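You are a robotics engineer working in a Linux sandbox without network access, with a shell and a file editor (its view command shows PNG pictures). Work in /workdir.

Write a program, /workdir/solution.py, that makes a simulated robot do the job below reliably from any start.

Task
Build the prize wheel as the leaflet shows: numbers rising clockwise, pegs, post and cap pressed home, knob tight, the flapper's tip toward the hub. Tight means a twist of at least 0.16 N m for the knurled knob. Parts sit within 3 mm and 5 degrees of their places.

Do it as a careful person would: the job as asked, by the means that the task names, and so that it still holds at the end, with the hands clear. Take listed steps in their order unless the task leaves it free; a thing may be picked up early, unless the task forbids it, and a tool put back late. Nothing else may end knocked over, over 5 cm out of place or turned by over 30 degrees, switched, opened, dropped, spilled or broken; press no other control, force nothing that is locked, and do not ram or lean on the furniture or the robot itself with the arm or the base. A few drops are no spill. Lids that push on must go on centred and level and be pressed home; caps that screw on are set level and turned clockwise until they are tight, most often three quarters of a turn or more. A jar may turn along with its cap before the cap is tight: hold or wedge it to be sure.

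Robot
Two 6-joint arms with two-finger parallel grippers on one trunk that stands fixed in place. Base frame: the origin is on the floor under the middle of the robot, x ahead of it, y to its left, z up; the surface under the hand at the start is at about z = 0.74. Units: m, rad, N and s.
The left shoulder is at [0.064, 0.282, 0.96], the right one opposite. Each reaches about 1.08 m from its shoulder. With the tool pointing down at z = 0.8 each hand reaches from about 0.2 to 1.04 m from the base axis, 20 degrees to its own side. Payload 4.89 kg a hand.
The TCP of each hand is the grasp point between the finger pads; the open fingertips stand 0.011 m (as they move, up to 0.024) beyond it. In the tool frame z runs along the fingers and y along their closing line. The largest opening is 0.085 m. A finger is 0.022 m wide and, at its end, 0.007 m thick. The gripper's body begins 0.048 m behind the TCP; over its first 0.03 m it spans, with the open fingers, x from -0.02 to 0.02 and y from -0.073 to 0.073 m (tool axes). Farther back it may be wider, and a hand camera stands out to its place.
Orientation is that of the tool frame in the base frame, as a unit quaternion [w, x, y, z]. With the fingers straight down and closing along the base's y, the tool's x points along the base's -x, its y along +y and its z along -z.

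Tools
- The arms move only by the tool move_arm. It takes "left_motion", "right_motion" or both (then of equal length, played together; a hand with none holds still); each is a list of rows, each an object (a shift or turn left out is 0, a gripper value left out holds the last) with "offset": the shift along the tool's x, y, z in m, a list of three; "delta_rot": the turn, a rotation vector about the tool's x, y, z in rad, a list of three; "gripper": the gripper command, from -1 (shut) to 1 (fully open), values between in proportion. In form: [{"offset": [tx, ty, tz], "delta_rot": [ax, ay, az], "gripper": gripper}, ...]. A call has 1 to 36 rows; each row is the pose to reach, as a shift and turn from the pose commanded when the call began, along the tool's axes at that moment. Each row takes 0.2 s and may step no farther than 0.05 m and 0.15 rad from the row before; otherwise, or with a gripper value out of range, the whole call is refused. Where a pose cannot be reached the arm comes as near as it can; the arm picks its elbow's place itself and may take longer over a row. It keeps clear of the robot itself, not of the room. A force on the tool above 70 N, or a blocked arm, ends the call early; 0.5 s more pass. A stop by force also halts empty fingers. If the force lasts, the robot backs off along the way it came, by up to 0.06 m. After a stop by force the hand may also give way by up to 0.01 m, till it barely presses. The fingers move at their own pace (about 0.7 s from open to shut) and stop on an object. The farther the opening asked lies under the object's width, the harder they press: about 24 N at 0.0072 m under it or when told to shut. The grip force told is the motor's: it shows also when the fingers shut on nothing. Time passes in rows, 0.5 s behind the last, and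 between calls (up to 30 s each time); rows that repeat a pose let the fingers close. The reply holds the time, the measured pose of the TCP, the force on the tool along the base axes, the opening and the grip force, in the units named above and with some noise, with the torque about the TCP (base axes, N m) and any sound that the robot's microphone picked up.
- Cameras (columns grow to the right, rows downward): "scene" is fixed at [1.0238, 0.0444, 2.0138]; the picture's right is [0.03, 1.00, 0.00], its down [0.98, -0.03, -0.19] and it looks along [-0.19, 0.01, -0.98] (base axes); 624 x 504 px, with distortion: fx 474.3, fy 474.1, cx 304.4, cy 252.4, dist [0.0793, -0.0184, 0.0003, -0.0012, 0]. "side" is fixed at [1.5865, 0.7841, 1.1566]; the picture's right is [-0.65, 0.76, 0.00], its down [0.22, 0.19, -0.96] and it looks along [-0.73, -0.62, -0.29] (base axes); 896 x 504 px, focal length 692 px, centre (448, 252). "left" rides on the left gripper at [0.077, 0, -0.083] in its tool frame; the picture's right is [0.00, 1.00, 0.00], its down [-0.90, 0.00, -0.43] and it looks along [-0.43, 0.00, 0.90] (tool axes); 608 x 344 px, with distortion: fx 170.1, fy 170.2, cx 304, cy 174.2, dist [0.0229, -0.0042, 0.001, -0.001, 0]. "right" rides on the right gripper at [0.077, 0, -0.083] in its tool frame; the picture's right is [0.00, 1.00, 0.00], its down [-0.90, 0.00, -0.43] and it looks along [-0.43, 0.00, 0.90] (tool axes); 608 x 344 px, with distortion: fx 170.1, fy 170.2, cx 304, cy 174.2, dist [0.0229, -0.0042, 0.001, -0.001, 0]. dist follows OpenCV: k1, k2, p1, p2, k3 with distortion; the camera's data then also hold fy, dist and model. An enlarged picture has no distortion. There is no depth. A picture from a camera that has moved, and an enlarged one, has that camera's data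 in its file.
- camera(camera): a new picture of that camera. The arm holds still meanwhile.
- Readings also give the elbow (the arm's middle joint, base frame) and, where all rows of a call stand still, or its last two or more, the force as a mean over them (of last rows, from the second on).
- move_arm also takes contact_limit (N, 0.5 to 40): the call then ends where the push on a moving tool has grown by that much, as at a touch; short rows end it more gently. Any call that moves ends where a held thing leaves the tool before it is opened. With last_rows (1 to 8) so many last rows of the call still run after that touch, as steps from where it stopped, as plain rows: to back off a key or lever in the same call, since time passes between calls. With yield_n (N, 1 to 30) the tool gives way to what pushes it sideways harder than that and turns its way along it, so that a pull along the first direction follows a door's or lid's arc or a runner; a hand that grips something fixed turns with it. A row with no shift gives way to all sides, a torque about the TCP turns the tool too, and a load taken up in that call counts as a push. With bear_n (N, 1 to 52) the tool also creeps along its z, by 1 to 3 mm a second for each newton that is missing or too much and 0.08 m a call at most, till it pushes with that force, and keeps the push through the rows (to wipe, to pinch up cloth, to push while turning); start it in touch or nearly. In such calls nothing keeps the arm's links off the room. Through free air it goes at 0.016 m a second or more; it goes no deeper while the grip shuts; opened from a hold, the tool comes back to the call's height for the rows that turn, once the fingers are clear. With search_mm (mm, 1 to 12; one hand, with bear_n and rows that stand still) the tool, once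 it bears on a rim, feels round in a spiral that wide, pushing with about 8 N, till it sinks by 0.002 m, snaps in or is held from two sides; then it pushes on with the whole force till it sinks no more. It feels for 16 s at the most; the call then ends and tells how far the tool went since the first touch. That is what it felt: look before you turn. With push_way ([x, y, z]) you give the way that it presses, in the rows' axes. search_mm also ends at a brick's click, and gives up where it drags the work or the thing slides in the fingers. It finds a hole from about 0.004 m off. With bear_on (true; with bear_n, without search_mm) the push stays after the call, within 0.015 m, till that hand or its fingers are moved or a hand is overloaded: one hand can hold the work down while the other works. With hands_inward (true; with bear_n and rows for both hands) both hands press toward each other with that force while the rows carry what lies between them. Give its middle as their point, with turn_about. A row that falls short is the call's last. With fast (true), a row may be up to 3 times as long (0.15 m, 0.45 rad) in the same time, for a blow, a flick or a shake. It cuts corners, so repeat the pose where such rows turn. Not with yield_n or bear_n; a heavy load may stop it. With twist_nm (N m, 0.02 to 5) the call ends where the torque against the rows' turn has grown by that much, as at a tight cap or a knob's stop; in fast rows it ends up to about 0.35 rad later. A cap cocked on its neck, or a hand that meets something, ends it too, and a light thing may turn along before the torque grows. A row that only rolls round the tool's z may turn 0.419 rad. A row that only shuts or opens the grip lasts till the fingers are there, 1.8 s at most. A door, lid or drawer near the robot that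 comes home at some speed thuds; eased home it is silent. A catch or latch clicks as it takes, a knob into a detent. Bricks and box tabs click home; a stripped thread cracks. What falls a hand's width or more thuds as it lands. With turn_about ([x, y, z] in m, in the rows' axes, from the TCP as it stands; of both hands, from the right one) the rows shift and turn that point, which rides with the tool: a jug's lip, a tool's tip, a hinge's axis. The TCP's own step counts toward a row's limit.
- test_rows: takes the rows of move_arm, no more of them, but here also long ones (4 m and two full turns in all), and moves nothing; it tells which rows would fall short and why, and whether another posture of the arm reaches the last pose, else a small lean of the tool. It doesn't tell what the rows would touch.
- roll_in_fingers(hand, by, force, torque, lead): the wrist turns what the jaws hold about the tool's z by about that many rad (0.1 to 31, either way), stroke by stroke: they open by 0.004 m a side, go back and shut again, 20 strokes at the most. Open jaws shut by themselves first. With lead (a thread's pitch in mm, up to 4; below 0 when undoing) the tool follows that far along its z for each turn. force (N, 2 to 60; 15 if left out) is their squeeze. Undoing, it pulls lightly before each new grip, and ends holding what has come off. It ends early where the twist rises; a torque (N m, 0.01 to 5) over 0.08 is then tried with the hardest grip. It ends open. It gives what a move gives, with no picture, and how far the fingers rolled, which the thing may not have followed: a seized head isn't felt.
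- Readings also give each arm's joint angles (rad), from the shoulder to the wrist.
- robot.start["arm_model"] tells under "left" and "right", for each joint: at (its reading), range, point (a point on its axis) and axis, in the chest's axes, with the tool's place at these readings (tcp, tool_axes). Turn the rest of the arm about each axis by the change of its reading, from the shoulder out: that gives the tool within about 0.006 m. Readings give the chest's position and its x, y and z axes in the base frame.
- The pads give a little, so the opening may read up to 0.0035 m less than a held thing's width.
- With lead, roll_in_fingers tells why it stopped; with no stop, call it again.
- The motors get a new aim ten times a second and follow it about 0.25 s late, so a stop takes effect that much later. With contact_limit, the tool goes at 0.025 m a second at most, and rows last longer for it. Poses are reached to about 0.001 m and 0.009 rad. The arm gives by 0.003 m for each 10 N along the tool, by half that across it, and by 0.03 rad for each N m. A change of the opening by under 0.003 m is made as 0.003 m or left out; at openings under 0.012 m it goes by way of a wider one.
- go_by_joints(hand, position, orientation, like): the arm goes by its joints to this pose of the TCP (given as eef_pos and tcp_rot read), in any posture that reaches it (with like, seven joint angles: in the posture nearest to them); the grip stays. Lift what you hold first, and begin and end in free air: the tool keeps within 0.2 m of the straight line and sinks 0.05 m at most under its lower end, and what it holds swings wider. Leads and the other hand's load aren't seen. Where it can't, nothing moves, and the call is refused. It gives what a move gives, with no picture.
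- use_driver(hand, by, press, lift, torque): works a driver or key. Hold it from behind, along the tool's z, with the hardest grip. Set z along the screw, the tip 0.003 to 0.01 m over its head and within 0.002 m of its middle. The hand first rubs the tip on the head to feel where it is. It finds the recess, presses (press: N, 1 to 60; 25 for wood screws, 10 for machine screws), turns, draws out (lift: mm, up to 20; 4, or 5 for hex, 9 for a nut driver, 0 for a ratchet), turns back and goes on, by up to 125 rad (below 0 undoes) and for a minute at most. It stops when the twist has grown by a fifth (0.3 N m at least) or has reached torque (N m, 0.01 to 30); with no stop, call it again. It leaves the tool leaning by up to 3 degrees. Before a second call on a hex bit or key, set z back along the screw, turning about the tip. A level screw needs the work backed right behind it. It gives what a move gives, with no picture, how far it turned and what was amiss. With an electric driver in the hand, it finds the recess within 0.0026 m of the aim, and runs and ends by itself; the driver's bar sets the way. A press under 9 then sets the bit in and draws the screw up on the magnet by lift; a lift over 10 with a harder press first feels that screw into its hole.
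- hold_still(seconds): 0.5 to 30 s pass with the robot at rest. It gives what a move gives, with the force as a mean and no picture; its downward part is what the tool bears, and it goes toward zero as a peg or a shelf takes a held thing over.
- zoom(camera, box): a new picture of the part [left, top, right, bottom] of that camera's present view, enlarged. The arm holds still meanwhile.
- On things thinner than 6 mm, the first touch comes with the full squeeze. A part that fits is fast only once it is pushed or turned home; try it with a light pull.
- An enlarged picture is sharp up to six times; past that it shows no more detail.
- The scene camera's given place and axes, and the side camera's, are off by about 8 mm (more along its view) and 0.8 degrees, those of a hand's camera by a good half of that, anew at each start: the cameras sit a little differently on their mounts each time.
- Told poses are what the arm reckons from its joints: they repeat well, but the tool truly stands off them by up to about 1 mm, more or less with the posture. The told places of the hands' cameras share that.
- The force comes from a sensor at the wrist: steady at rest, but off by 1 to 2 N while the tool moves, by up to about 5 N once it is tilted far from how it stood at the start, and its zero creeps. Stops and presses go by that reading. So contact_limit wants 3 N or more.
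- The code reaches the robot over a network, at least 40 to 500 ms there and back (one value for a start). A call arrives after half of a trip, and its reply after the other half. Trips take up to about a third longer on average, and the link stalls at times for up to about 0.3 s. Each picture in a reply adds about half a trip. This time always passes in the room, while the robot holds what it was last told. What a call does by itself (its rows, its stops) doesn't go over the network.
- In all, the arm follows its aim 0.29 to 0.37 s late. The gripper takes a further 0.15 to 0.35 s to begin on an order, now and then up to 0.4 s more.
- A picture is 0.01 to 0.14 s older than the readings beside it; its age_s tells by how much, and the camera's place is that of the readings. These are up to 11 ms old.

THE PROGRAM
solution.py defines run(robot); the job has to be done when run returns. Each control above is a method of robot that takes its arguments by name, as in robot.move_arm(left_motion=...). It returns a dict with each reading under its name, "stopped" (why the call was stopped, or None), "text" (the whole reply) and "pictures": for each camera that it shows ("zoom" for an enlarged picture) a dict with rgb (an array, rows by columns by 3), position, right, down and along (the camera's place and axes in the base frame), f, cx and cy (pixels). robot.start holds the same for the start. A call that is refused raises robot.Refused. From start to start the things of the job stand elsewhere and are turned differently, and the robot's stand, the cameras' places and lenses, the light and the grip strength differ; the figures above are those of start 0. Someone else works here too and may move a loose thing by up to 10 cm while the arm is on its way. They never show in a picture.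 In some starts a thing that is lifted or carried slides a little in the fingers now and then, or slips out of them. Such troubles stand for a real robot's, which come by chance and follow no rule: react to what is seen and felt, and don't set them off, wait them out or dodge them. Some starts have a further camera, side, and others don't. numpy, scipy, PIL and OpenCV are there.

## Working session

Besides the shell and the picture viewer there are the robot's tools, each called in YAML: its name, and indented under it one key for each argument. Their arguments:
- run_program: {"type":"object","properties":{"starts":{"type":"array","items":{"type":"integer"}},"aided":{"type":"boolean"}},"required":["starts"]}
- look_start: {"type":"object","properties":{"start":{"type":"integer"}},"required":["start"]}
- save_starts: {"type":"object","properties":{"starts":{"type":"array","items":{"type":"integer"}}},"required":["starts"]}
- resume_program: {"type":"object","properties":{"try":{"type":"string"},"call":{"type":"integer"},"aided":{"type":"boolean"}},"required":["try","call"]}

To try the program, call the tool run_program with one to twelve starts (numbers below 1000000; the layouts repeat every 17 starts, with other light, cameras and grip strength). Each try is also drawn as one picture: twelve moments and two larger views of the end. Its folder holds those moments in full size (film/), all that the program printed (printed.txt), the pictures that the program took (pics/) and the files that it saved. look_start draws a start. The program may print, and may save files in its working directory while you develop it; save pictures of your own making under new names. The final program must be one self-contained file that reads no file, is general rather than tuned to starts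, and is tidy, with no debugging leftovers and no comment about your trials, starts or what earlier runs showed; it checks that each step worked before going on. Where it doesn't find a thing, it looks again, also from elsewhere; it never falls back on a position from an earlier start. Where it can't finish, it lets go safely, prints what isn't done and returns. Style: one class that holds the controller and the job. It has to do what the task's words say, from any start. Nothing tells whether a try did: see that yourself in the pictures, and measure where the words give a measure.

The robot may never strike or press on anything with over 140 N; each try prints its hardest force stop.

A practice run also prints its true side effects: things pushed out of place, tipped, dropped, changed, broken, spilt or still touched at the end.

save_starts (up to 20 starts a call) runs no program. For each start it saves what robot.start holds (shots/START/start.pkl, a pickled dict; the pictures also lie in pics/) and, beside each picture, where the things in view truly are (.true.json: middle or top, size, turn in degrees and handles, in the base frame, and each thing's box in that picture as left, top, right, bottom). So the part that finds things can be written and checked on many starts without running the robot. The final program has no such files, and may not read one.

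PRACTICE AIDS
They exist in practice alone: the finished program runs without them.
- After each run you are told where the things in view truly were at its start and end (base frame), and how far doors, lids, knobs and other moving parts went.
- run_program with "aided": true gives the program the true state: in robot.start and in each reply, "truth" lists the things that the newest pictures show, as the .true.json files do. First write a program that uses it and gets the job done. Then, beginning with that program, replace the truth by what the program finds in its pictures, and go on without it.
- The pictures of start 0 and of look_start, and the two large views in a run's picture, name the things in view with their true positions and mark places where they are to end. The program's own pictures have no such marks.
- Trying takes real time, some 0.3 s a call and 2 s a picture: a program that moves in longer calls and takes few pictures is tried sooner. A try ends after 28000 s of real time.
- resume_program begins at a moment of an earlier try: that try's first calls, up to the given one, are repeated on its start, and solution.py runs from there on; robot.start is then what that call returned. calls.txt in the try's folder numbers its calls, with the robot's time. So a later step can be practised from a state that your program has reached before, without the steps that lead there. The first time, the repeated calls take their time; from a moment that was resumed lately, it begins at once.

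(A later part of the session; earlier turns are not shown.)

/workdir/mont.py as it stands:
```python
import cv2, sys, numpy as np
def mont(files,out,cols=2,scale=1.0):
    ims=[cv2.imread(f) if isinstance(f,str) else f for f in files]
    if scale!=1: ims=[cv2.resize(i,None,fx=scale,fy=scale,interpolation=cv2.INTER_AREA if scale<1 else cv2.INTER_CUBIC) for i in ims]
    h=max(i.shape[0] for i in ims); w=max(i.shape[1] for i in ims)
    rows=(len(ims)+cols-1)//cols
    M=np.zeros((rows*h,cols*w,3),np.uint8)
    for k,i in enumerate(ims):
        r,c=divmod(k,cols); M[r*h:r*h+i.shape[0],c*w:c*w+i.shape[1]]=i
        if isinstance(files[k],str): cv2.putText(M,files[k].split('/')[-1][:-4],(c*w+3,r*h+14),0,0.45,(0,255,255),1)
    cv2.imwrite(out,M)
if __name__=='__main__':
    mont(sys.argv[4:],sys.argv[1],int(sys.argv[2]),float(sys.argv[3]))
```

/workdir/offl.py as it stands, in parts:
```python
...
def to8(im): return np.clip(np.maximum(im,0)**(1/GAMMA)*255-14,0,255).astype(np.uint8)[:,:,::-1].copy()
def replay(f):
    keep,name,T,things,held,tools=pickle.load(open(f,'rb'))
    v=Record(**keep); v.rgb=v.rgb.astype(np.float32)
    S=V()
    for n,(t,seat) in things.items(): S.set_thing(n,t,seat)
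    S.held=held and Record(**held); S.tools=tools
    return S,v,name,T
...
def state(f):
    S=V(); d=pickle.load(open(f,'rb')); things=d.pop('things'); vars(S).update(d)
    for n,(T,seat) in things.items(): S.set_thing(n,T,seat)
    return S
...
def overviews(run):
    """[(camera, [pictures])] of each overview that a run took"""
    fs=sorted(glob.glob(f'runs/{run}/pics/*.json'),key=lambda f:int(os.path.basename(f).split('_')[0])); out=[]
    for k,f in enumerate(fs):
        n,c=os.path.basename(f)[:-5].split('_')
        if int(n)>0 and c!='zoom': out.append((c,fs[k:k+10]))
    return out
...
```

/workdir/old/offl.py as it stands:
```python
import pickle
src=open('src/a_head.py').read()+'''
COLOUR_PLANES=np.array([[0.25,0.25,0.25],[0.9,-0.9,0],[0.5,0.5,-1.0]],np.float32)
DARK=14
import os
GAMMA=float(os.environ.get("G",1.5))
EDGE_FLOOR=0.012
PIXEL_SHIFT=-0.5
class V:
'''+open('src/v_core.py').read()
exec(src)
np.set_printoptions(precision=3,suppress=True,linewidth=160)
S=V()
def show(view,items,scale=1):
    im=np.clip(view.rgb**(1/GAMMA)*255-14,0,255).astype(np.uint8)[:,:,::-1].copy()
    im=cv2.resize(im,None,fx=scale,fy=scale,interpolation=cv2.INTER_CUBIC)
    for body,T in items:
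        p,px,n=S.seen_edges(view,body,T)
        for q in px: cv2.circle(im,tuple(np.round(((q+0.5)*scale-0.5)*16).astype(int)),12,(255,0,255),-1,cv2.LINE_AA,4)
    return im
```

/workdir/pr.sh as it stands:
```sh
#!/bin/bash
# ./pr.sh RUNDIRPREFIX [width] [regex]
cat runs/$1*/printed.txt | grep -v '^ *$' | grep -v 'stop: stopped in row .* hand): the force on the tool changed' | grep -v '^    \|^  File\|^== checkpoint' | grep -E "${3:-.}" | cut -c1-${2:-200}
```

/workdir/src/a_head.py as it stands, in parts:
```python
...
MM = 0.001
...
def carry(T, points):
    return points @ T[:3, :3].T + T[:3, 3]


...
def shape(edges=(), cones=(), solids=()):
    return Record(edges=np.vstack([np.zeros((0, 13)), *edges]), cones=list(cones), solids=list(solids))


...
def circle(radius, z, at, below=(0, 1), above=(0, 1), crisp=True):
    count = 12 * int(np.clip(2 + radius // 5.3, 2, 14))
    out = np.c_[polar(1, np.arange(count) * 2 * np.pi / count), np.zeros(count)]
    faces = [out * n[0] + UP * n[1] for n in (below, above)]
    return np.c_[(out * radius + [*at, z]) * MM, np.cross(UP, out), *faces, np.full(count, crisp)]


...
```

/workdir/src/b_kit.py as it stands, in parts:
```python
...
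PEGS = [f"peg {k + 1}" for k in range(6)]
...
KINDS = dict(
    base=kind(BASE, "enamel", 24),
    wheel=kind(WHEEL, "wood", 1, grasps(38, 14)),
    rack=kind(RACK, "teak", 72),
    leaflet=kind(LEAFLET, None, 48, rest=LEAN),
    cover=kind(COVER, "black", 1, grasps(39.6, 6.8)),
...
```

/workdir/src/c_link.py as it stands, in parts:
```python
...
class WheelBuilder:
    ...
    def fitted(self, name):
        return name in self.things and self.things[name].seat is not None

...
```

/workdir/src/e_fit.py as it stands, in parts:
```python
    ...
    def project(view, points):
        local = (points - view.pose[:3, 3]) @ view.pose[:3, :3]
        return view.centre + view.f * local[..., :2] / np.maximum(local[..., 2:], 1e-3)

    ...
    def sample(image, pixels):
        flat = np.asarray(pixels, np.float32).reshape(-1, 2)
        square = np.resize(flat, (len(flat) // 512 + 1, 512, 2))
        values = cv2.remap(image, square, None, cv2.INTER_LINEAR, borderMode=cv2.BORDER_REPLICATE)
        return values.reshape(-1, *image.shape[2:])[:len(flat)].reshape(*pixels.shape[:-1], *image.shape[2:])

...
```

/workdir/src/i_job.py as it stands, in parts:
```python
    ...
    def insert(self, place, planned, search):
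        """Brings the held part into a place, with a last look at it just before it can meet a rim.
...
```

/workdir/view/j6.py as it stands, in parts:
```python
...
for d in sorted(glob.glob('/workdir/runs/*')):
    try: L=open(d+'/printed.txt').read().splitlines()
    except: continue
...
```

View /workdir/runs/047_start236/film.png

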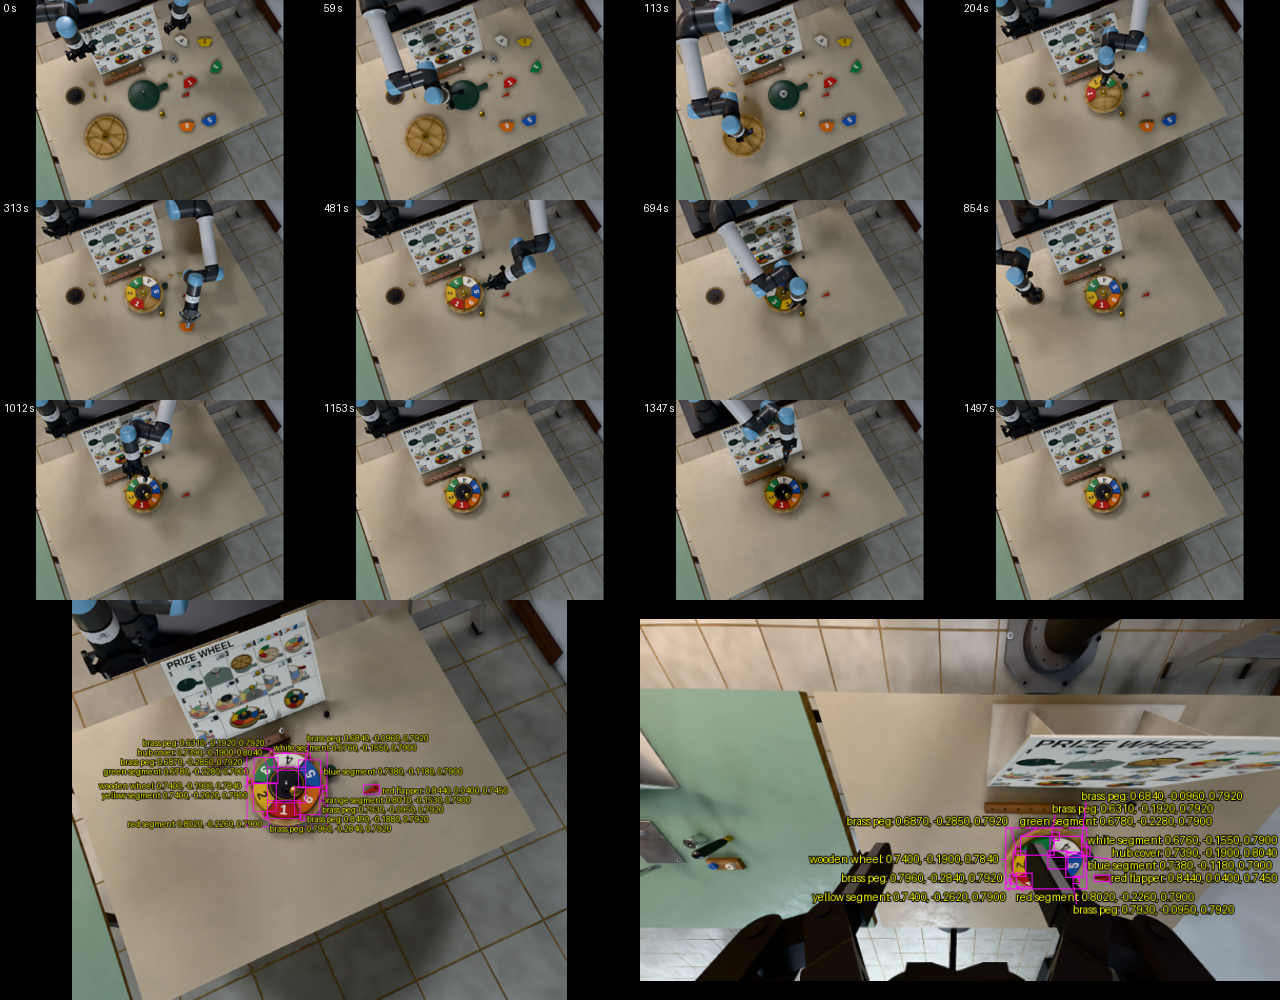

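```bash
cd /workdir && R=runs/047_start236; python3 mont.py view/a.jpg 2 1.0 $R/v160*.jpg $R/v161*.jpg $R/v162*.jpg $R/v166*.jpg $R/v169*.jpg $R/v163*.jpg; for d in runs/0[234]*; do grep -H 'DROP' $d/printed.txt | sed 's|runs/||; s|/printed.txt||' | cut -c1-100; done
```

```text
020_start24:[178 285s] DROP peg 4 (658.7 -316.8 54.5 h43.3 t90.0)
027_start27:[157 263s] DROP segment 5 (580.8 396.7 49.8 h93.3 t0.0)
027_start27:[272 363s] DROP peg 3 (878.9 -177.1 53.4 h113.4 t90.0)
028_start30:[158 303s] DROP segment 3 (913.0 487.6 50.0 h-47.7 t0.1)
028_start30:[273 491s] DROP peg 6 (542.5 -350.9 55.4 h-137.5 t89.9)
028_start43:[65 129s] DROP peg 1 (1004.8 -135.5 7.7 h33.3 t89.8)
028_start45:[116 235s] DROP segment 1 (669.4 161.6 130.9 h96.0 t1.0)
028_start45:[249 489s] DROP segment 6 (833.3 236.2 61.0 h101.9 t0.8)
028_start45:[286 556s] DROP peg 6 (889.1 -252.1 54.9 h106.5 t90.0)
028_start45:[369 722s] DROP peg 2 (873.9 -321.5 50.3 h73.8 t21.2)
029_start33:[205 395s] DROP segment 6 (707.7 -638.6 49.7 h60.0 t0.0)
029_start33:[226 427s] DROP segment 6 (705.0 -648.4 49.9 h65.7 t0.1)
029_start33:[355 670s] DROP peg 2 (622.5 -337.1 113.3 h-92.4 t90.2)
029_start33:[398 751s] DROP peg 2 (703.8 -22.9 84.7 h-72.5 t19.7)
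029_start60:[68 111s] DROP bearing (952.0 -65.8 86.6 h-37.6 t0.2)
030_start74:[270 462s] DROP segment 6 (956.7 163.8 49.9 h7.4 t0.0)
032_start3:[125 231s] DROP post (524.9 14.8 64.4 h30.2 t0.0)
033_start94:[134 295s] DROP segment 3 (898.1 212.4 67.7 h0.7 t3.6)
038_start60:[78 125s] DROP wheel (919.0 -498.1 50.1 h-15.0 t0.3)
039_start171:[151 213s] DROP segment 3 (725.1 -280.7 49.7 h82.3 t0.2)
039_start173:[640 1297s] DROP flapper (696.4 271.2 75.0 h-44.3 t0.3)
039_start173:[663 1335s] DROP flapper (694.0 234.7 73.9 h31.9 t0.7)
039_start175:[378 702s] DROP peg 6 (736.2 -285.3 116.7 h46.9 t76.5)
039_start176:[49 86s] DROP bearing (652.2 111.7 50.2 h30.0 t0.2)
039_start176:[309 504s] DROP peg 1 (578.6 -630.0 55.4 h-0.3 t90.0)
042_start172:[185 327s] DROP segment 6 (590.8 319.4 49.9 h-35.8 t0.4)
042_start180:[187 322s] DROP segment 6 (910.6 448.4 49.4 h145.6 t0.1)
042_start182:[104 221s] DROP segment 1 (578.0 412.0 50.2 h-46.9 t0.3)
042_start185:[181 307s] DROP segment 5 (909.9 139.6 49.7 h178.0 t0.2)
042_start185:[336 570s] DROP peg 4 (684.4 -10.0 55.1 h-23.2 t90.0)
042_start188:[205 301s] DROP segment 6 (471.6 -8.4 109.8 h-0.6 t0.1)
043_start205:[124 164s] DROP segment 1 (666.4 -330.7 72.1 h-34.2 t1.8)
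043_start205:[180 239s] DROP segment 3 (683.0 -165.0 104.9 h104.2 t0.3)
043_start205:[216 281s] DROP segment 4 (570.6 -206.5 110.1 h148.6 t0.5)
043_start206:[94 179s] DROP segment 1 (794.5 140.9 49.3 h-9.4 t0.1)
043_start206:[162 290s] DROP segment 4 (770.0 69.7 105.5 h-19.1 t0.3)
043_start206:[262 469s] DROP peg 1 (679.6 291.9 55.2 h-0.1 t89.9)
043_start207:[243 429s] DROP peg 1 (525.1 58.9 55.4 h130.9 t89.9)
047_start221:[89 178s] DROP wheel (871.5 -282.2 99.2 h3.1 t0.5)
047_start221:[163 306s] DROP segment 3 (692.6 460.8 50.0 h-165.9 t0.3)
047_start221:[231 421s] DROP segment 6 (865.6 206.8 75.5 h128.4 t0.2)
047_start221:[370 687s] DROP peg 2 (677.3 -400.5 69.3 h18.1 t68.3)
047_start231:[67 116s] DROP wheel (842.1 -387.4 49.9 h0.1 t0.2)
047_start231:[227 312s] DROP segment 3 (907.1 245.1 49.2 h-99.4 t0.2)
047_start231:[316 395s] DROP segment 4 (611.3 270.4 49.2 h56.8 t0.3)
047_start231:[631 792s] DROP peg 5 (668.2 -237.8 76.9 h125.0 t94.7)
047_start235:[76 134s] DROP wheel (856.8 -251.0 101.9 h6.0 t0.4)
047_start236:[568 884s] DROP knob (739.1 -190.3 112.7 h15.0 t0.2)
047_start237:[322 565s] DROP peg 1 (633.5 -303.4 113.4 h-126.1 t89.9)
```

View /workdir/view/a.jpg

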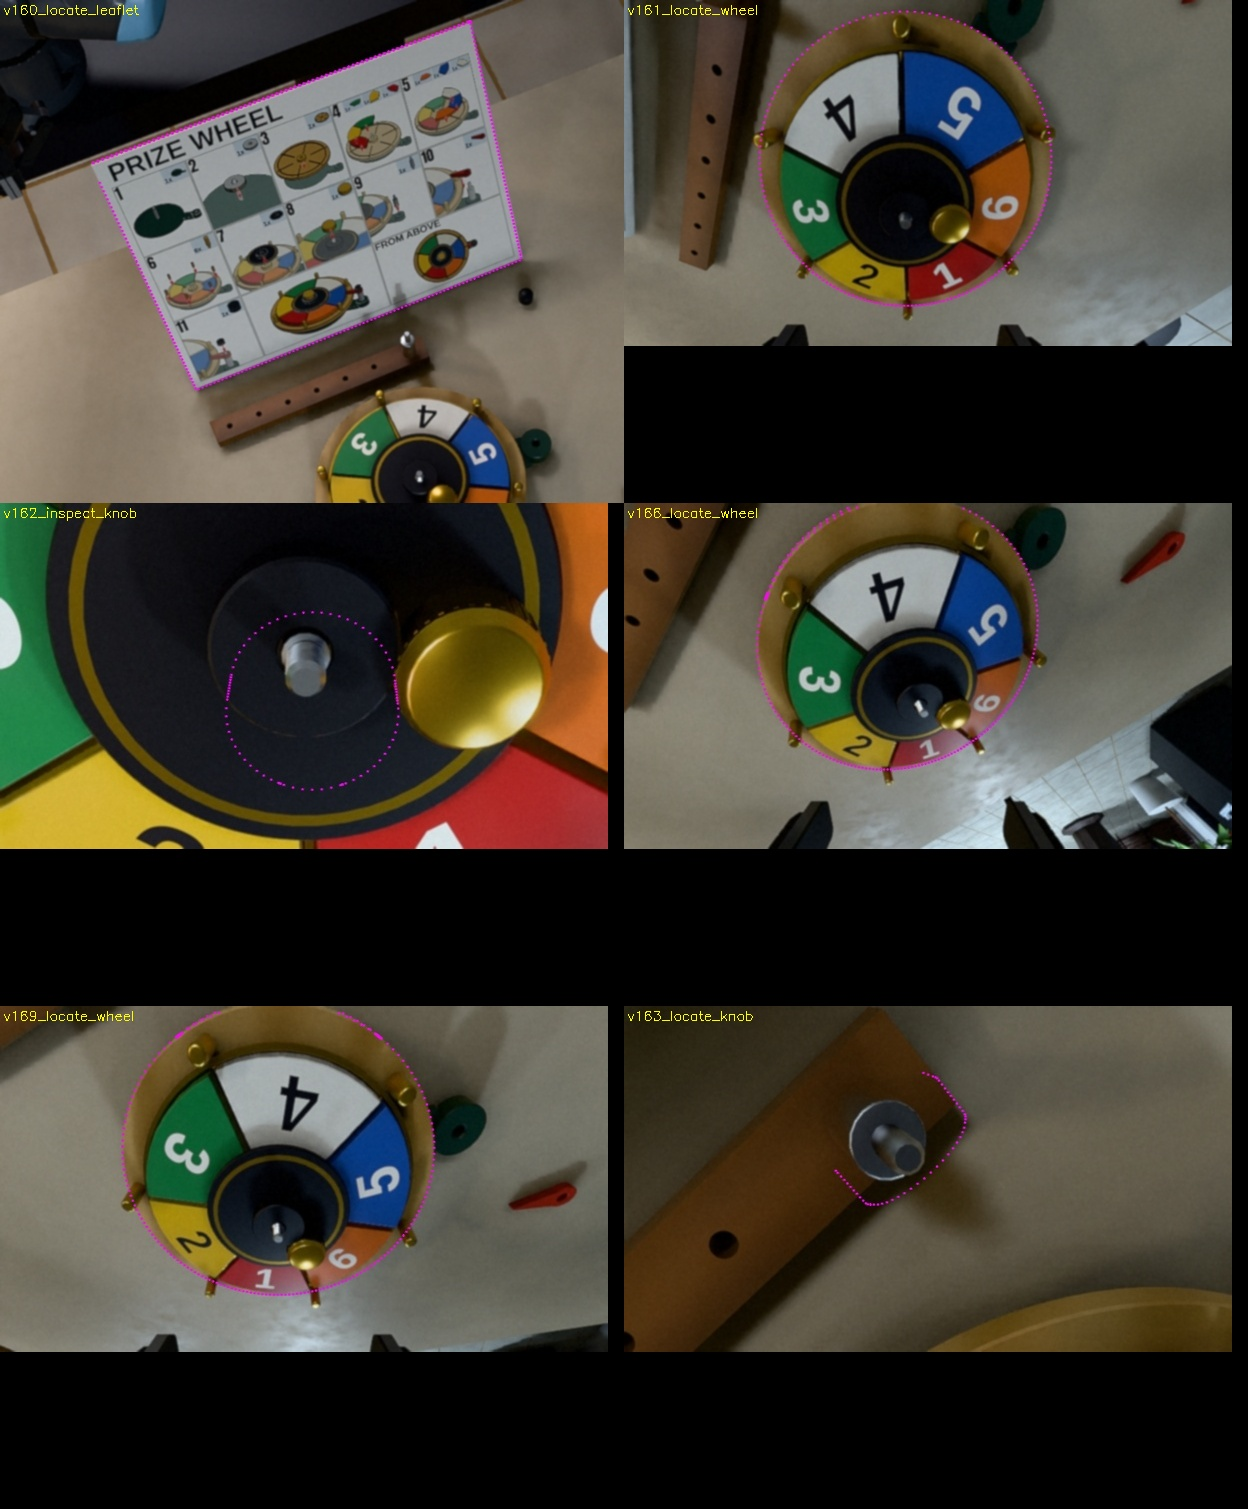

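```bash
cd /workdir && ./pr.sh 047_start231 150 | awk '/DROP segment 4/{f=1} f' | grep -E 'plan|Setback|DROP|seek|locate peg|grip|laid' | head -80; ./pr.sh 047_start237 150 | grep -B12 -A8 'turned by itself'
```

```text
[316 395s] DROP segment 4 (611.3 270.4 49.2 h56.8 t0.3)
Setback: the segment 4 slipped out of the fingers.
[330 402s] seek ['peg 6'] left
[340 402s] seek ['peg 6'] right
[350 402s] seek ['peg 6'] [0.79 0.16 0.74]
[361 422s] seek ['peg 6'] [ 0.59 -0.04  0.74]
[372 428s] seek ['peg 6'] [ 0.79 -0.24  0.74]
[383 434s] plan segment 4 left  tilt 0 w53 cost 0.3 turn 0 
[389 450s] grip 0.0529 0.0527 [ 0.  -0.5  0.6]
[401 468s] plan segment 5 left  tilt 0 w53 cost 0.1 turn 0 
[406 478s] grip 0.0529 0.0527 [ 0.4  0.2 -0.7]
[416 492s] plan segment 6 left  tilt 0 w53 cost 0.1 turn 0 
[421 501s] grip 0.0529 0.0527 [-0.2 -0.3  0.3]
[431 514s] plan peg 6 right  tilt 45 w10 cost 0.2 turn 0 
[434 523s] locate peg 6 0.4134 (442.1 -636.3 5.0 h168.8 t90.0) v053
Setback: the peg 6 isn't where it was.
[448 528s] seek ['peg 6'] left
[458 528s] seek ['peg 6'] right
[468 528s] seek ['peg 6'] [0.79 0.16 0.74]
[479 548s] seek ['peg 6'] [ 0.59 -0.04  0.74]
[490 554s] seek ['peg 6'] [ 0.79 -0.24  0.74]
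[501 559s] seek ['peg 6'] [ 0.99 -0.04  0.74]
[512 565s] plan peg 4 right  tilt 45 w10 cost 0.9 turn 0 
[516 581s] locate peg 4 0.9792 (878.7 -175.6 4.8 h-133.2 t90.0) v055
[519 585s] grip 0.01 0.01 [0.8 0.1 1.3]
[533 606s] plan peg 3 right  tilt 0 w36 cost 2.7 turn 0 [ 0.68 -0.37]
[536 614s] locate peg 3 0.9788 (628.1 170.8 4.8 h177.6 t90.0) v060
[539 620s] grip 0.0359 0.036 [0.1 0.2 0.7]
[543 631s] laid peg 3 -0.2897
[545 634s] plan peg 3 right  tilt 45 w10 cost 0.2 turn 0 
[547 639s] locate peg 3 0.9562 (678.5 -372.9 4.8 h-0.2 t90.0) v061
[550 644s] grip 0.01 0.01 [ 0.1 -0.1  0.3]
[563 662s] plan peg 2 left  tilt 0 w10 cost 2.8 turn 0 [0.5  0.27]
[566 673s] locate peg 2 0.9579 (887.4 140.9 4.9 h55.2 t90.0) v066
[569 678s] grip 0.0096 0.01 [0.6 0.  0.2]
[572 685s] laid peg 2 -0.562
[574 688s] plan peg 2 left  tilt 45 w10 cost 0.3 turn 0 
[576 691s] locate peg 2 0.9664 (500.4 268.8 4.9 h-0.3 t90.0) v067
[579 696s] grip 0.0096 0.01 [-0.7  0.5 -1. ]
[589 710s] plan peg 1 left  tilt -40 w36 cost 3.1 turn 0 [0.64 0.16]
[592 718s] locate peg 1 0.9679 (928.8 55.1 4.7 h27.0 t90.0) v072
[595 724s] grip 0.0359 0.036 [-0.9 -0.8 -0.2]
[598 730s] laid peg 1 1.03
[600 733s] plan peg 1 left  tilt 45 w10 cost 0.3 turn 0 
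[603 740s] locate peg 1 0.9876 (641.5 162.1 4.9 h30.2 t90.0) v073
[606 744s] grip 0.01 0.01 [-0.7  0.9  1. ]
[620 765s] plan peg 5 right rough tilt 15 w10 cost 3.8 turn 0 [ 0.68 -0.37]
[623 774s] locate peg 5 0.6858 (608.1 -57.8 4.9 h-128.2 t90.0) v078
[623 774s] plan peg 5 right  tilt -15 w10 cost 3.0 turn 0 [ 0.68 -0.29]
[626 781s] locate peg 5 0.7194 (607.7 -57.2 4.8 h-128.1 t90.0) v080
[629 786s] grip 0.01 0.01 [-0.3  0.2  0.4]
[631 792s] DROP peg 5 (668.2 -237.8 76.9 h125.0 t94.7)
Setback: the peg 5 slipped out of the fingers.
[646 798s] seek ['cap', 'peg 6'] left
[656 798s] seek ['peg 6'] right
[666 798s] seek ['peg 6'] [0.79 0.16 0.74]
[677 818s] seek ['peg 6'] [ 0.59 -0.04  0.74]
[688 824s] seek ['peg 6'] [ 0.79 -0.24  0.74]
[699 829s] seek ['peg 6'] [ 0.99 -0.04  0.74]
[716 843s] plan peg 5 right  tilt 0 w36 cost 3.4 turn 0 [ 0.62 -0.33]
[719 852s] locate peg 5 0.9796 (697.6 -234.3 4.8 h132.4 t90.0) v087
[722 858s] grip 0.0359 0.036 [-0.1  0.  -0.2]
[726 867s] laid peg 5 0.002898
[728 870s] plan peg 5 right  tilt 45 w10 cost 0.9 turn 0 
[730 874s] locate peg 5 0.9467 (618.8 -329.8 4.8 h-0.4 t90.0) v089
[733 879s] grip 0.0096 0.01 [ 0.3  0.1 -0.2]
Setback: the peg 6 isn't to be seen.
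[762 908s] seek ['cap', 'peg 6'] left
[772 908s] seek ['peg 6'] right
[782 908s] seek ['peg 6'] [0.79 0.16 0.74]
[793 926s] seek ['peg 6'] [ 0.59 -0.04  0.74]
[804 932s] plan peg 6 right  tilt 35 w10 cost 1.7 turn -120 
[814 954s] plan peg 6 right  tilt 45 w10 cost 0.5 turn 0 
[818 964s] locate peg 6 0.4797 (389.0 -610.4 5.0 h-89.7 t90.0) v097
Setback: the peg 6 isn't where it was.
[832 969s] plan peg 6 right  tilt 0 w36 cost 3.2 turn 0 [ 0.62 -0.31]
[834 981s] locate peg 6 0.9652 (652.4 -236.8 4.8 h-157.2 t90.0) v099
[837 986s] grip 0.0359 0.036 [0.  0.6 0.2]
[841 998s] laid peg 6 -0.1995
[843 1001s] plan peg 6 right  tilt 45 w10 cost 1.1 turn 0 
[469 765s] inspect peg 6 0.9608 (806.0 -52.7 32.7 h53.0 t0.6) v111 [ 0.19  0.9  -0.72  5.41  8.28 -0.  ]
[471 770s] locate wheel 0.9346 (740.6 -140.6 31.5 h53.1 t0.0) v112
[472 770s] inspect segment 1 0.9921 (682.5 -97.3 43.5 h142.7 t0.0) v113 [-0.58  0.16 -0.05  0.    0.   -7.73]
[473 770s] inspect segment 2 0.9127 (749.2 -67.9 43.4 h84.2 t0.0) v114 [ 0.3   0.18 -0.16  0.    0.   19.45]
[474 770s] inspect segment 3 0.9603 (808.1 -112.4 43.7 h23.3 t0.0) v115 [ 0.24 -0.58  0.23  0.    0.    2.67]
[475 770s] inspect segment 4 1 (799.3 -185.4 43.4 h-36.8 t0.0) v116 [ 0.88 -0.51 -0.11  0.    0.    0.7 ]
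[476 770s] inspect segment 5 0.9683 (731.4 -213.3 43.5 h-96.8 t0.0) v117 [ 0.2  -0.35 -0.    0.    0.    1.42]
[477 770s] inspect segment 6 0.7698 (673.7 -168.3 43.2 h-156.7 t0.0) v118 [-0.66 -0.85 -0.35  0.    0.    3.08]
[479 773s] locate wheel 0.9034 (740.6 -140.3 31.5 h53.1 t0.0) v119
[481 776s] at grasp [ 0.4  -0.27  0.52 -3.16  5.48  0.18] [-0.1  0.  -0.2]
[484 785s] turned [0.  0.4 1.3] [-0.01, 0.01, 0.04]
[487 788s] locate wheel 0.9488 (740.7 -139.8 31.5 h-44.6 t0.0) v120
Setback: the wheel has turned by itself.
[490 794s] work wheel 0.9081 (741.1 -140.0 31.5 h-44.6 t0.0)
[491 794s] locate leaflet 0.9839 (512.5 -120.8 0.0 h0.4 t61.0) v121
[503 805s] locate wheel 0.9351 (741.3 -139.9 31.5 h-44.6 t0.0) v122
[504 805s] inspect segment 1 0.9286 (792.3 -88.3 43.5 h45.5 t0.0) v123 [-0.43  0.05  0.03  0.    0.    1.96]
[505 805s] inspect segment 2 0.9365 (812.2 -158.4 43.1 h-15.0 t0.0) v124 [ 0.23  0.04 -0.33  0.    0.   -6.77]
[506 805s] inspect segment 3 0.9683 (760.6 -210.8 43.3 h-74.8 t0.0) v125 [ 0.49 -0.21 -0.17  0.    0.   -2.55]
[507 805s] inspect segment 4 1 (689.3 -192.1 43.5 h-134.2 t0.0) v126 [ 0.67 -0.3   0.02  0.    0.    7.04]
[508 805s] inspect segment 5 0.9603 (670.7 -121.1 43.5 h165.4 t0.0) v127 [ 0.12 -0.36  0.    0.    0.    1.25]
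```

```bash
cd /workdir && cat t_find.py; ls runs/047_start231/*.pkl | grep state | tr '\n' ' '; ls runs/047_start231/pics | head -100 | tr '\n' ' '; ./pr.sh 047_start231 150 | awk '/laid peg 6/{f=1} f' | grep -E 'plan|Setback|DROP|seek|SHOVE|pinched|locate leaflet' | head -50
```

```text
from offl import *
def report(tag,S,t):
    out=[]
    for n in KINDS:
        c=[(x[3]+0.5*x[2],x[2],x[3],x[4]) for x in S.notes if x[0]=='find' and x[1]==n]
        if not c: continue
        c.sort(key=lambda x:-x[0]); b=c[0]
        rest=[x for x in c[1:] if norm((x[3]-b[3])[:2,3])>0.045]
        if b[0]<1.85: out.append('%s %.2f/%.2f'%(n[:3]+n[-1],b[1],b[2]))
        if rest and rest[0][0]>1.55 and not(n in PEGS[:5]): out.append('[2nd %s %.2f/%.2f]'%(n[:3]+n[-1],*rest[0][1:3]))
    print(tag,'%.1fs'%(time.time()-t),S.missing(KINDS),' '.join(out),flush=True)
for a in sys.argv[1:] or map(str,range(17)):
    if '_' not in a:
        S=V(); views=[S.view_of(d['pic']) for d in pickle.load(open(f'survey/{a}.pkl','rb'))]
        for v in views: v.arms=[x for h in HANDS for x in placed(HAND,PARKED[h])]
        t=time.time(); S.chart_things(views,list(KINDS)); report(a,S,t)
        G=pickle.load(open(f'survey/found{a}.pkl','rb'))
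        for n,th in S.things.items():
            d=min(norm((G[m]-th.T)[:2,3]) for m in (PEGS if n in PEGS else [n]) if m in G)
            if d>0.004: print('   differs',n,d)
    else:
        S=state(sorted(glob.glob(f'runs/{a}/state*.pkl'))[1]); cam,fs=overviews(a)[1]; S.notes=[]
        t=time.time(); S.chart_things(views_of(S,cam,fs),[n for n in KINDS if n!='base']); report(a,S,t)
runs/047_start231/state0001.pkl runs/047_start231/state0060.pkl runs/047_start231/state0081.pkl runs/047_start231/state0097.pkl runs/047_start231/state0113.pkl runs/047_start231/state0197.pkl runs/047_start231/state0212.pkl runs/047_start231/state0221.pkl runs/047_start231/state0294.pkl runs/047_start231/state0309.pkl runs/047_start231/state0383.pkl runs/047_start231/state0401.pkl runs/047_start231/state0416.pkl runs/047_start231/state0431.pkl runs/047_start231/state0512.pkl runs/047_start231/state0533.pkl runs/047_start231/state0545.pkl runs/047_start231/state0563.pkl runs/047_start231/state0574.pkl runs/047_start231/state0589.pkl runs/047_start231/state0600.pkl runs/047_start231/state0620.pkl runs/047_start231/state0623.pkl runs/047_start231/state0716.pkl runs/047_start231/state0728.pkl runs/047_start231/state0747.pkl runs/047_start231/state0804.pkl runs/047_start231/state0814.pkl runs/047_start231/state0832.pkl runs/047_start231/state0843.pkl runs/047_start231/state0862.pkl runs/047_start231/state0882.pkl runs/047_start231/state0903.pkl runs/047_start231/state0920.pkl runs/047_start231/state0950.pkl runs/047_start231/state0966.pkl runs/047_start231/state0990.pkl runs/047_start231/state1007.pkl runs/047_start231/state1030.pkl runs/047_start231/state1045.pkl runs/047_start231/state1068.pkl runs/047_start231/state1085.pkl runs/047_start231/state1100.pkl runs/047_start231/state1116.pkl runs/047_start231/state1136.pkl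 runs/047_start231/state1146.pkl runs/047_start231/state1165.pkl runs/047_start231/state1181.pkl 000_left.json 000_left.png 000_right.json 000_right.png 000_scene.json 000_scene.png 000_side.json 000_side.png 002_scene.json 002_scene.png 003_zoom.json 003_zoom.png 004_zoom.json 004_zoom.png 005_zoom.json 005_zoom.png 006_zoom.json 006_zoom.png 007_zoom.json 007_zoom.png 008_zoom.json 008_zoom.png 009_zoom.json 009_zoom.png 010_zoom.json 010_zoom.png 011_zoom.json 011_zoom.png 015_zoom.json 015_zoom.png 019_zoom.json 019_zoom.png 022_zoom.json 022_zoom.png 024_zoom.json 024_zoom.png 030_zoom.json 030_zoom.png 034_zoom.json 034_zoom.png 036_zoom.json 036_zoom.png 039_zoom.json 039_zoom.png 043_zoom.json 043_zoom.png 044_scene.json 044_scene.png 045_zoom.json 045_zoom.png 046_zoom.json 046_zoom.png 047_zoom.json 047_zoom.png 048_zoom.json 048_zoom.png 049_zoom.json 049_zoom.png 050_zoom.json 050_zoom.png 051_zoom.json 051_zoom.png 052_zoom.json 052_zoom.png 053_zoom.json 053_zoom.png 056_zoom.json 056_zoom.png 063_zoom.json 063_zoom.png 066_zoom.json 066_zoom.png 071_zoom.json 071_zoom.png 072_zoom.json 072_zoom.png 076_zoom.json 076_zoom.png 085_zoom.json 085_zoom.png 086_zoom.json 086_zoom.png 087_scene.json 087_scene.png 088_zoom.json 088_zoom.png 089_zoom.json 089_zoom.png 090_zoom.json 090_zoom.png 091_zoom.json 091_zoom.png 092_zoom.json 092_zoom.png 093_zoom.json 093_zoom.png 094_zoom.json 094_zoom.png 095_zoom.json 095_zoom.png [843 1001s] plan peg 6 right  tilt 45 w10 cost 1.1 turn 0 
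[1015 1275s] plan cover right  tilt 0 w40 cost 0.0 turn 0 
[1030 1300s] plan knob right  tilt 0 w33 cost 0.0 turn 0 
[1068 1513s] plan post left  tilt 0 w16 cost 0.0 turn 0 
[1100 1557s] plan flapper left  tilt 0 w21 cost 0.1 turn 0 
[1116 1577s] plan leaflet right SHOVE [-0.    0.12] cost 0.5
[1120 1592s] pinched 0.003 [-0.1  0.  -0.1]
[1126 1606s] locate leaflet 0.7839 (558.1 99.6 -0.2 h0.3 t61.0) v184
[1136 1606s] plan cap right  tilt -35 w18 cost 3.3 turn 0 [ 0.7  -0.27]
[1146 1630s] plan leaflet right SHOVE [ 0.   -0.12] cost 0.5
[1149 1640s] pinched 0.003 [-0.3 -0.8 -0.3]
[1155 1654s] locate leaflet 0.7812 (562.6 -18.3 -0.3 h0.9 t61.0) v187
[1165 1654s] plan cap right  tilt -12 w18 cost 0.2 turn 0 
```

```bash
cd /workdir && cat > view/t_c.py <<'EOF'
import sys; sys.path.insert(0,'/workdir')
from offl import *
run='047_start231'
for c in ('0060','0309','0383','0716','0832','1116','1136'):
    S=state(f'runs/{run}/state{c}.pkl')
    print(c,{n:np.round(S.things[n].T[:3,3]*1000).tolist() for n in ('cap','rack','leaflet','post') if n in S.things}, S.things['cap'].sort is KINDS['cap'], [np.round(S.things[n].T[:2,3]*1000).tolist() for n in PEGS if n in S.things and not S.fitted(n)])
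S=state(f'runs/{run}/state0309.pkl')
ov=overviews(run); print([(c,os.path.basename(fs[0])) for c,fs in ov][:30])
EOF
python3 view/t_c.py; ./pr.sh 047_start231 150 | awk '/plan knob/{f=1} f' | head -24;  ./pr.sh 047_start231 150 | awk '/plan leaflet/{f=1} f' | head -24
```

```text
0060 {'cap': [662.0, -98.0, 740.0], 'rack': [625.0, -96.0, 740.0], 'leaflet': [562.0, -20.0, 740.0], 'post': [624.0, 14.0, 755.0]} True [[929.0, 55.0], [888.0, 141.0], [627.0, 171.0], [653.0, -238.0], [585.0, -87.0], [879.0, -176.0]]
0309 {'cap': [665.0, -96.0, 740.0], 'rack': [625.0, -110.0, 740.0], 'leaflet': [562.0, -21.0, 740.0], 'post': [624.0, 14.0, 755.0]} True [[929.0, 55.0], [887.0, 141.0], [627.0, 171.0], [879.0, -176.0], [585.0, -86.0], [392.0, -613.0]]
0383 {'cap': [665.0, -96.0, 740.0], 'rack': [625.0, -110.0, 740.0], 'leaflet': [562.0, -21.0, 740.0], 'post': [624.0, 14.0, 755.0]} True [[929.0, 55.0], [888.0, 141.0], [627.0, 171.0], [879.0, -176.0], [585.0, -86.0], [390.0, -613.0]]
0716 {'cap': [660.0, -99.0, 740.0], 'rack': [625.0, -110.0, 740.0], 'leaflet': [562.0, -21.0, 740.0], 'post': [624.0, 14.0, 755.0]} True [[698.0, -235.0]]
0832 {'cap': [665.0, -96.0, 740.0], 'rack': [625.0, -96.0, 740.0], 'leaflet': [562.0, -21.0, 740.0], 'post': [624.0, 14.0, 755.0]} True [[653.0, -238.0]]
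1116 {'cap': [665.0, -96.0, 740.0], 'rack': [625.0, -98.0, 740.0], 'leaflet': [562.0, -21.0, 740.0], 'post': [790.0, 102.0, 762.0]} True []
1136 {'cap': [665.0, -96.0, 740.0], 'rack': [625.0, -96.0, 740.0], 'leaflet': [558.0, 100.0, 740.0], 'post': [790.0, 102.0, 762.0]} True []
[('scene', '002_scene.json'), ('scene', '044_scene.json'), ('scene', '087_scene.json'), ('scene', '159_scene.json'), ('left', '169_left.json'), ('right', '179_right.json'), ('left', '191_left.json'), ('left', '203_left.json'), ('left', '214_left.json'), ('scene', '262_scene.json'), ('left', '272_left.json'), ('right', '282_right.json'), ('left', '294_left.json'), ('left', '305_left.json'), ('left', '316_left.json'), ('scene', '355_scene.json'), ('left', '365_left.json'), ('right', '375_right.json'), ('left', '386_left.json'), ('left', '398_left.json'), ('left', '409_left.json'), ('scene', '478_scene.json'), ('left', '488_left.json'), ('right', '498_right.json'), ('left', '509_left.json'), ('left', '520_left.json'), ('left', '532_left.json'), ('left', '543_left.json'), ('scene', '683_scene.json'), ('left', '693_left.json')]
[1030 1300s] plan knob right  tilt 0 w33 cost 0.0 turn 0 
[1032 1302s] locate knob 0.9639 (709.8 -177.2 -0.1 h0.0 t0.0) v155
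[1034 1306s] at grasp [ 0.74 -0.52  0.4  -1.55  5.79  0.31] [-0.4  0.3  0.7]
[1035 1308s] grip 0.0314 0.0326 [-0.5  0.4  0.7]
[1038 1311s] locate wheel 1 (789.8 -39.9 31.4 h-60.8 t0.0) v156
[1040 1314s] load knob 0.9149 (789.1 -40.6 92.3 h14.8 t0.3) v157 [ 0.16 -0.45 -0.06 -0.12 -1.01 -0.04]
[1041 1315s] down knob 9.108 [0.3 0.5 2.3] [ 0.45 -0.26 17.11 -3.86 -3.47  0.78]
[1044 1319s] locate wheel 1 (789.7 -39.9 31.3 h-60.8 t0.0) v158
[1045 1319s] inspect knob 0.9398 (790.3 -40.2 80.6 h89.8 t0.2) v159 [-0.14 -0.76  8.39  3.81 -1.76 -0.  ]
[1047 1322s] locate wheel 1 (789.6 -40.1 31.2 h-60.8 t0.0) v160
[1048 1322s] inspect knob 0.939 (790.2 -40.0 80.3 h89.8 t0.2) v161 [ 0.05 -0.68  8.09 -0.69 -3.81 -0.  ]
[1051 1396s] rolled [    0.93     0.21    -4.45     2.93    -0.79 -1279.81] [ 0.2 -0.3 -0.1]
[1053 1468s] rolled [    0.73     0.31    -2.25    -5.06     4.51 -1281.79] [ 0.2 -0.2 -0.4]
   stop: the twist at the wrist rose to the torque asked for
[1055 1499s] rolled [   0.83    0.31   -0.55   -8.17   -2.32 -840.93] [ 0.2  0.3 -0.3]
[1058 1503s] locate wheel 1 (789.7 -40.0 31.1 h-60.8 t0.0) v162
[1059 1503s] inspect knob 0.8676 (790.5 -40.2 72.4 h89.8 t0.6) v163 [-0.2  -0.91  0.21  8.59 -4.83 -0.  ]
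[1061 1506s] touched knob [ 0.33 -0.29  4.01  1.98  0.26 -1.21] [0.4 0.4 0.8]
[1063 1509s] pressed knob 6 False [ 0.23 -0.29  4.01  0.26 -1.98 -1.21] [-1.3 -0.4  5.4]
[1067 1513s] locate wheel 0.99 (789.6 -40.1 31.3 h-60.8 t0.0) v164
[1068 1513s] inspect knob 0.8675 (790.3 -40.4 73.1 h89.8 t0.6) v165 [-0.36 -0.73  0.91 10.82  1.13  0.  ]
[1068 1513s] plan post left  tilt 0 w16 cost 0.0 turn 0 
[1071 1522s] locate post 0.9406 (624.8 14.6 15.0 h90.3 t0.0) v166
[1071 1522s] locate rack 0.8677 (625.1 -98.4 0.0 h90.3 t0.0) v167
[1116 1577s] plan leaflet right SHOVE [-0.    0.12] cost 0.5
[1120 1592s] pinched 0.003 [-0.1  0.  -0.1]
[1125 1606s] work wheel 0.9458 (789.5 -40.4 31.3 h-61.2 t0.0)
[1126 1606s] locate leaflet 0.7839 (558.1 99.6 -0.2 h0.3 t61.0) v184
[1136 1606s] plan cap right  tilt -35 w18 cost 3.3 turn 0 [ 0.7  -0.27]
[1138 1616s] locate cap 0.8966 (662.6 -97.2 -0.3 h0.0 t0.0) v185
[1138 1616s] locate rack 1 (625.5 -96.4 -0.1 h90.4 t0.0) v186
[1140 1620s] at grasp [ 0.47  0.46 -0.01 -0.31 -0.66 -4.34] [ 0.4 -0.1  0.1]
[1141 1621s] grip 0.0178 0.018 [0.3 0.  0.1]
[1144 1627s] laid cap -0.5774
[1146 1630s] plan leaflet right SHOVE [ 0.   -0.12] cost 0.5
[1149 1640s] pinched 0.003 [-0.3 -0.8 -0.3]
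[1154 1654s] work wheel 0.942 (789.5 -40.4 31.3 h-61.2 t0.0)
[1155 1654s] locate leaflet 0.7812 (562.6 -18.3 -0.3 h0.9 t61.0) v187
[1165 1654s] plan cap right  tilt -12 w18 cost 0.2 turn 0 
[1167 1663s] locate cap 1 (699.9 -270.4 -0.2 h0.0 t0.0) v188
[1169 1666s] at grasp [-0.35 -0.36  0.03  0.21 -5.03 -1.99] [ 0.4 -0.3  0.4]
[1170 1667s] grip 0.0181 0.018 [ 0.6 -0.5  0.6]
[1173 1672s] locate wheel 0.9369 (791.1 -40.2 31.4 h-60.8 t0.0) v189
[1174 1672s] socket base 0.7758 (785.5 -40.3 -0.1 h88.1 t0.0) v190 [-0.9  -0.3  -0.13]
[1176 1675s] load cap 0.871 (790.4 100.4 82.3 h30.0 t0.3) v191 [-0.05 -0.29  0.13 -0.02 -0.39  1.91]
[1177 1677s] down cap 2.58 [-0.1  0.2  0. ] [ 0.01  0.24 -0.43  0.24  4.84 -1.17]
[1180 1680s] locate wheel 0.9266 (791.1 -39.8 31.0 h-60.9 t0.0) v192
[1181 1680s] inspect cap 0.9444 (790.1 102.1 67.8 h90.0 t0.3) v193 [ 0.34  0.37  1.36  5.62  1.28 -0.  ]
```

```bash
cd /workdir && cat > view/t_rack2.py <<'EOF'
import sys; sys.path.insert(0,'/workdir')
from offl import *
fs=sorted(glob.glob('runs/047*/v*locate_rack.pkl'))
fs=fs[::max(len(fs)//16,1)]
ims=[]
for f in fs:
    S,v,name,T=replay(f)
    g=np.stack(np.meshgrid(np.arange(-140,140,0.25),np.arange(-20,20,0.25)),-1)
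    p=carry(T,np.dstack([g,np.full(g.shape[:2],16)])*MM)
    px=S.project(v,p); im=to8(S.sample(v.rgb,px)); im[~((px>0)&(px<v.size)).all(-1)]=0
    for x in (-112,-67.2,-22.4,22.4,67.2,112): cv2.circle(im,(int((x+140)*4),80),13,(255,0,255),1)
    ims.append(im[30:130])
cv2.imwrite('view/a.jpg',np.vstack(ims[:12]))
EOF
python3 view/t_rack2.py
```

```text
(no output)
```

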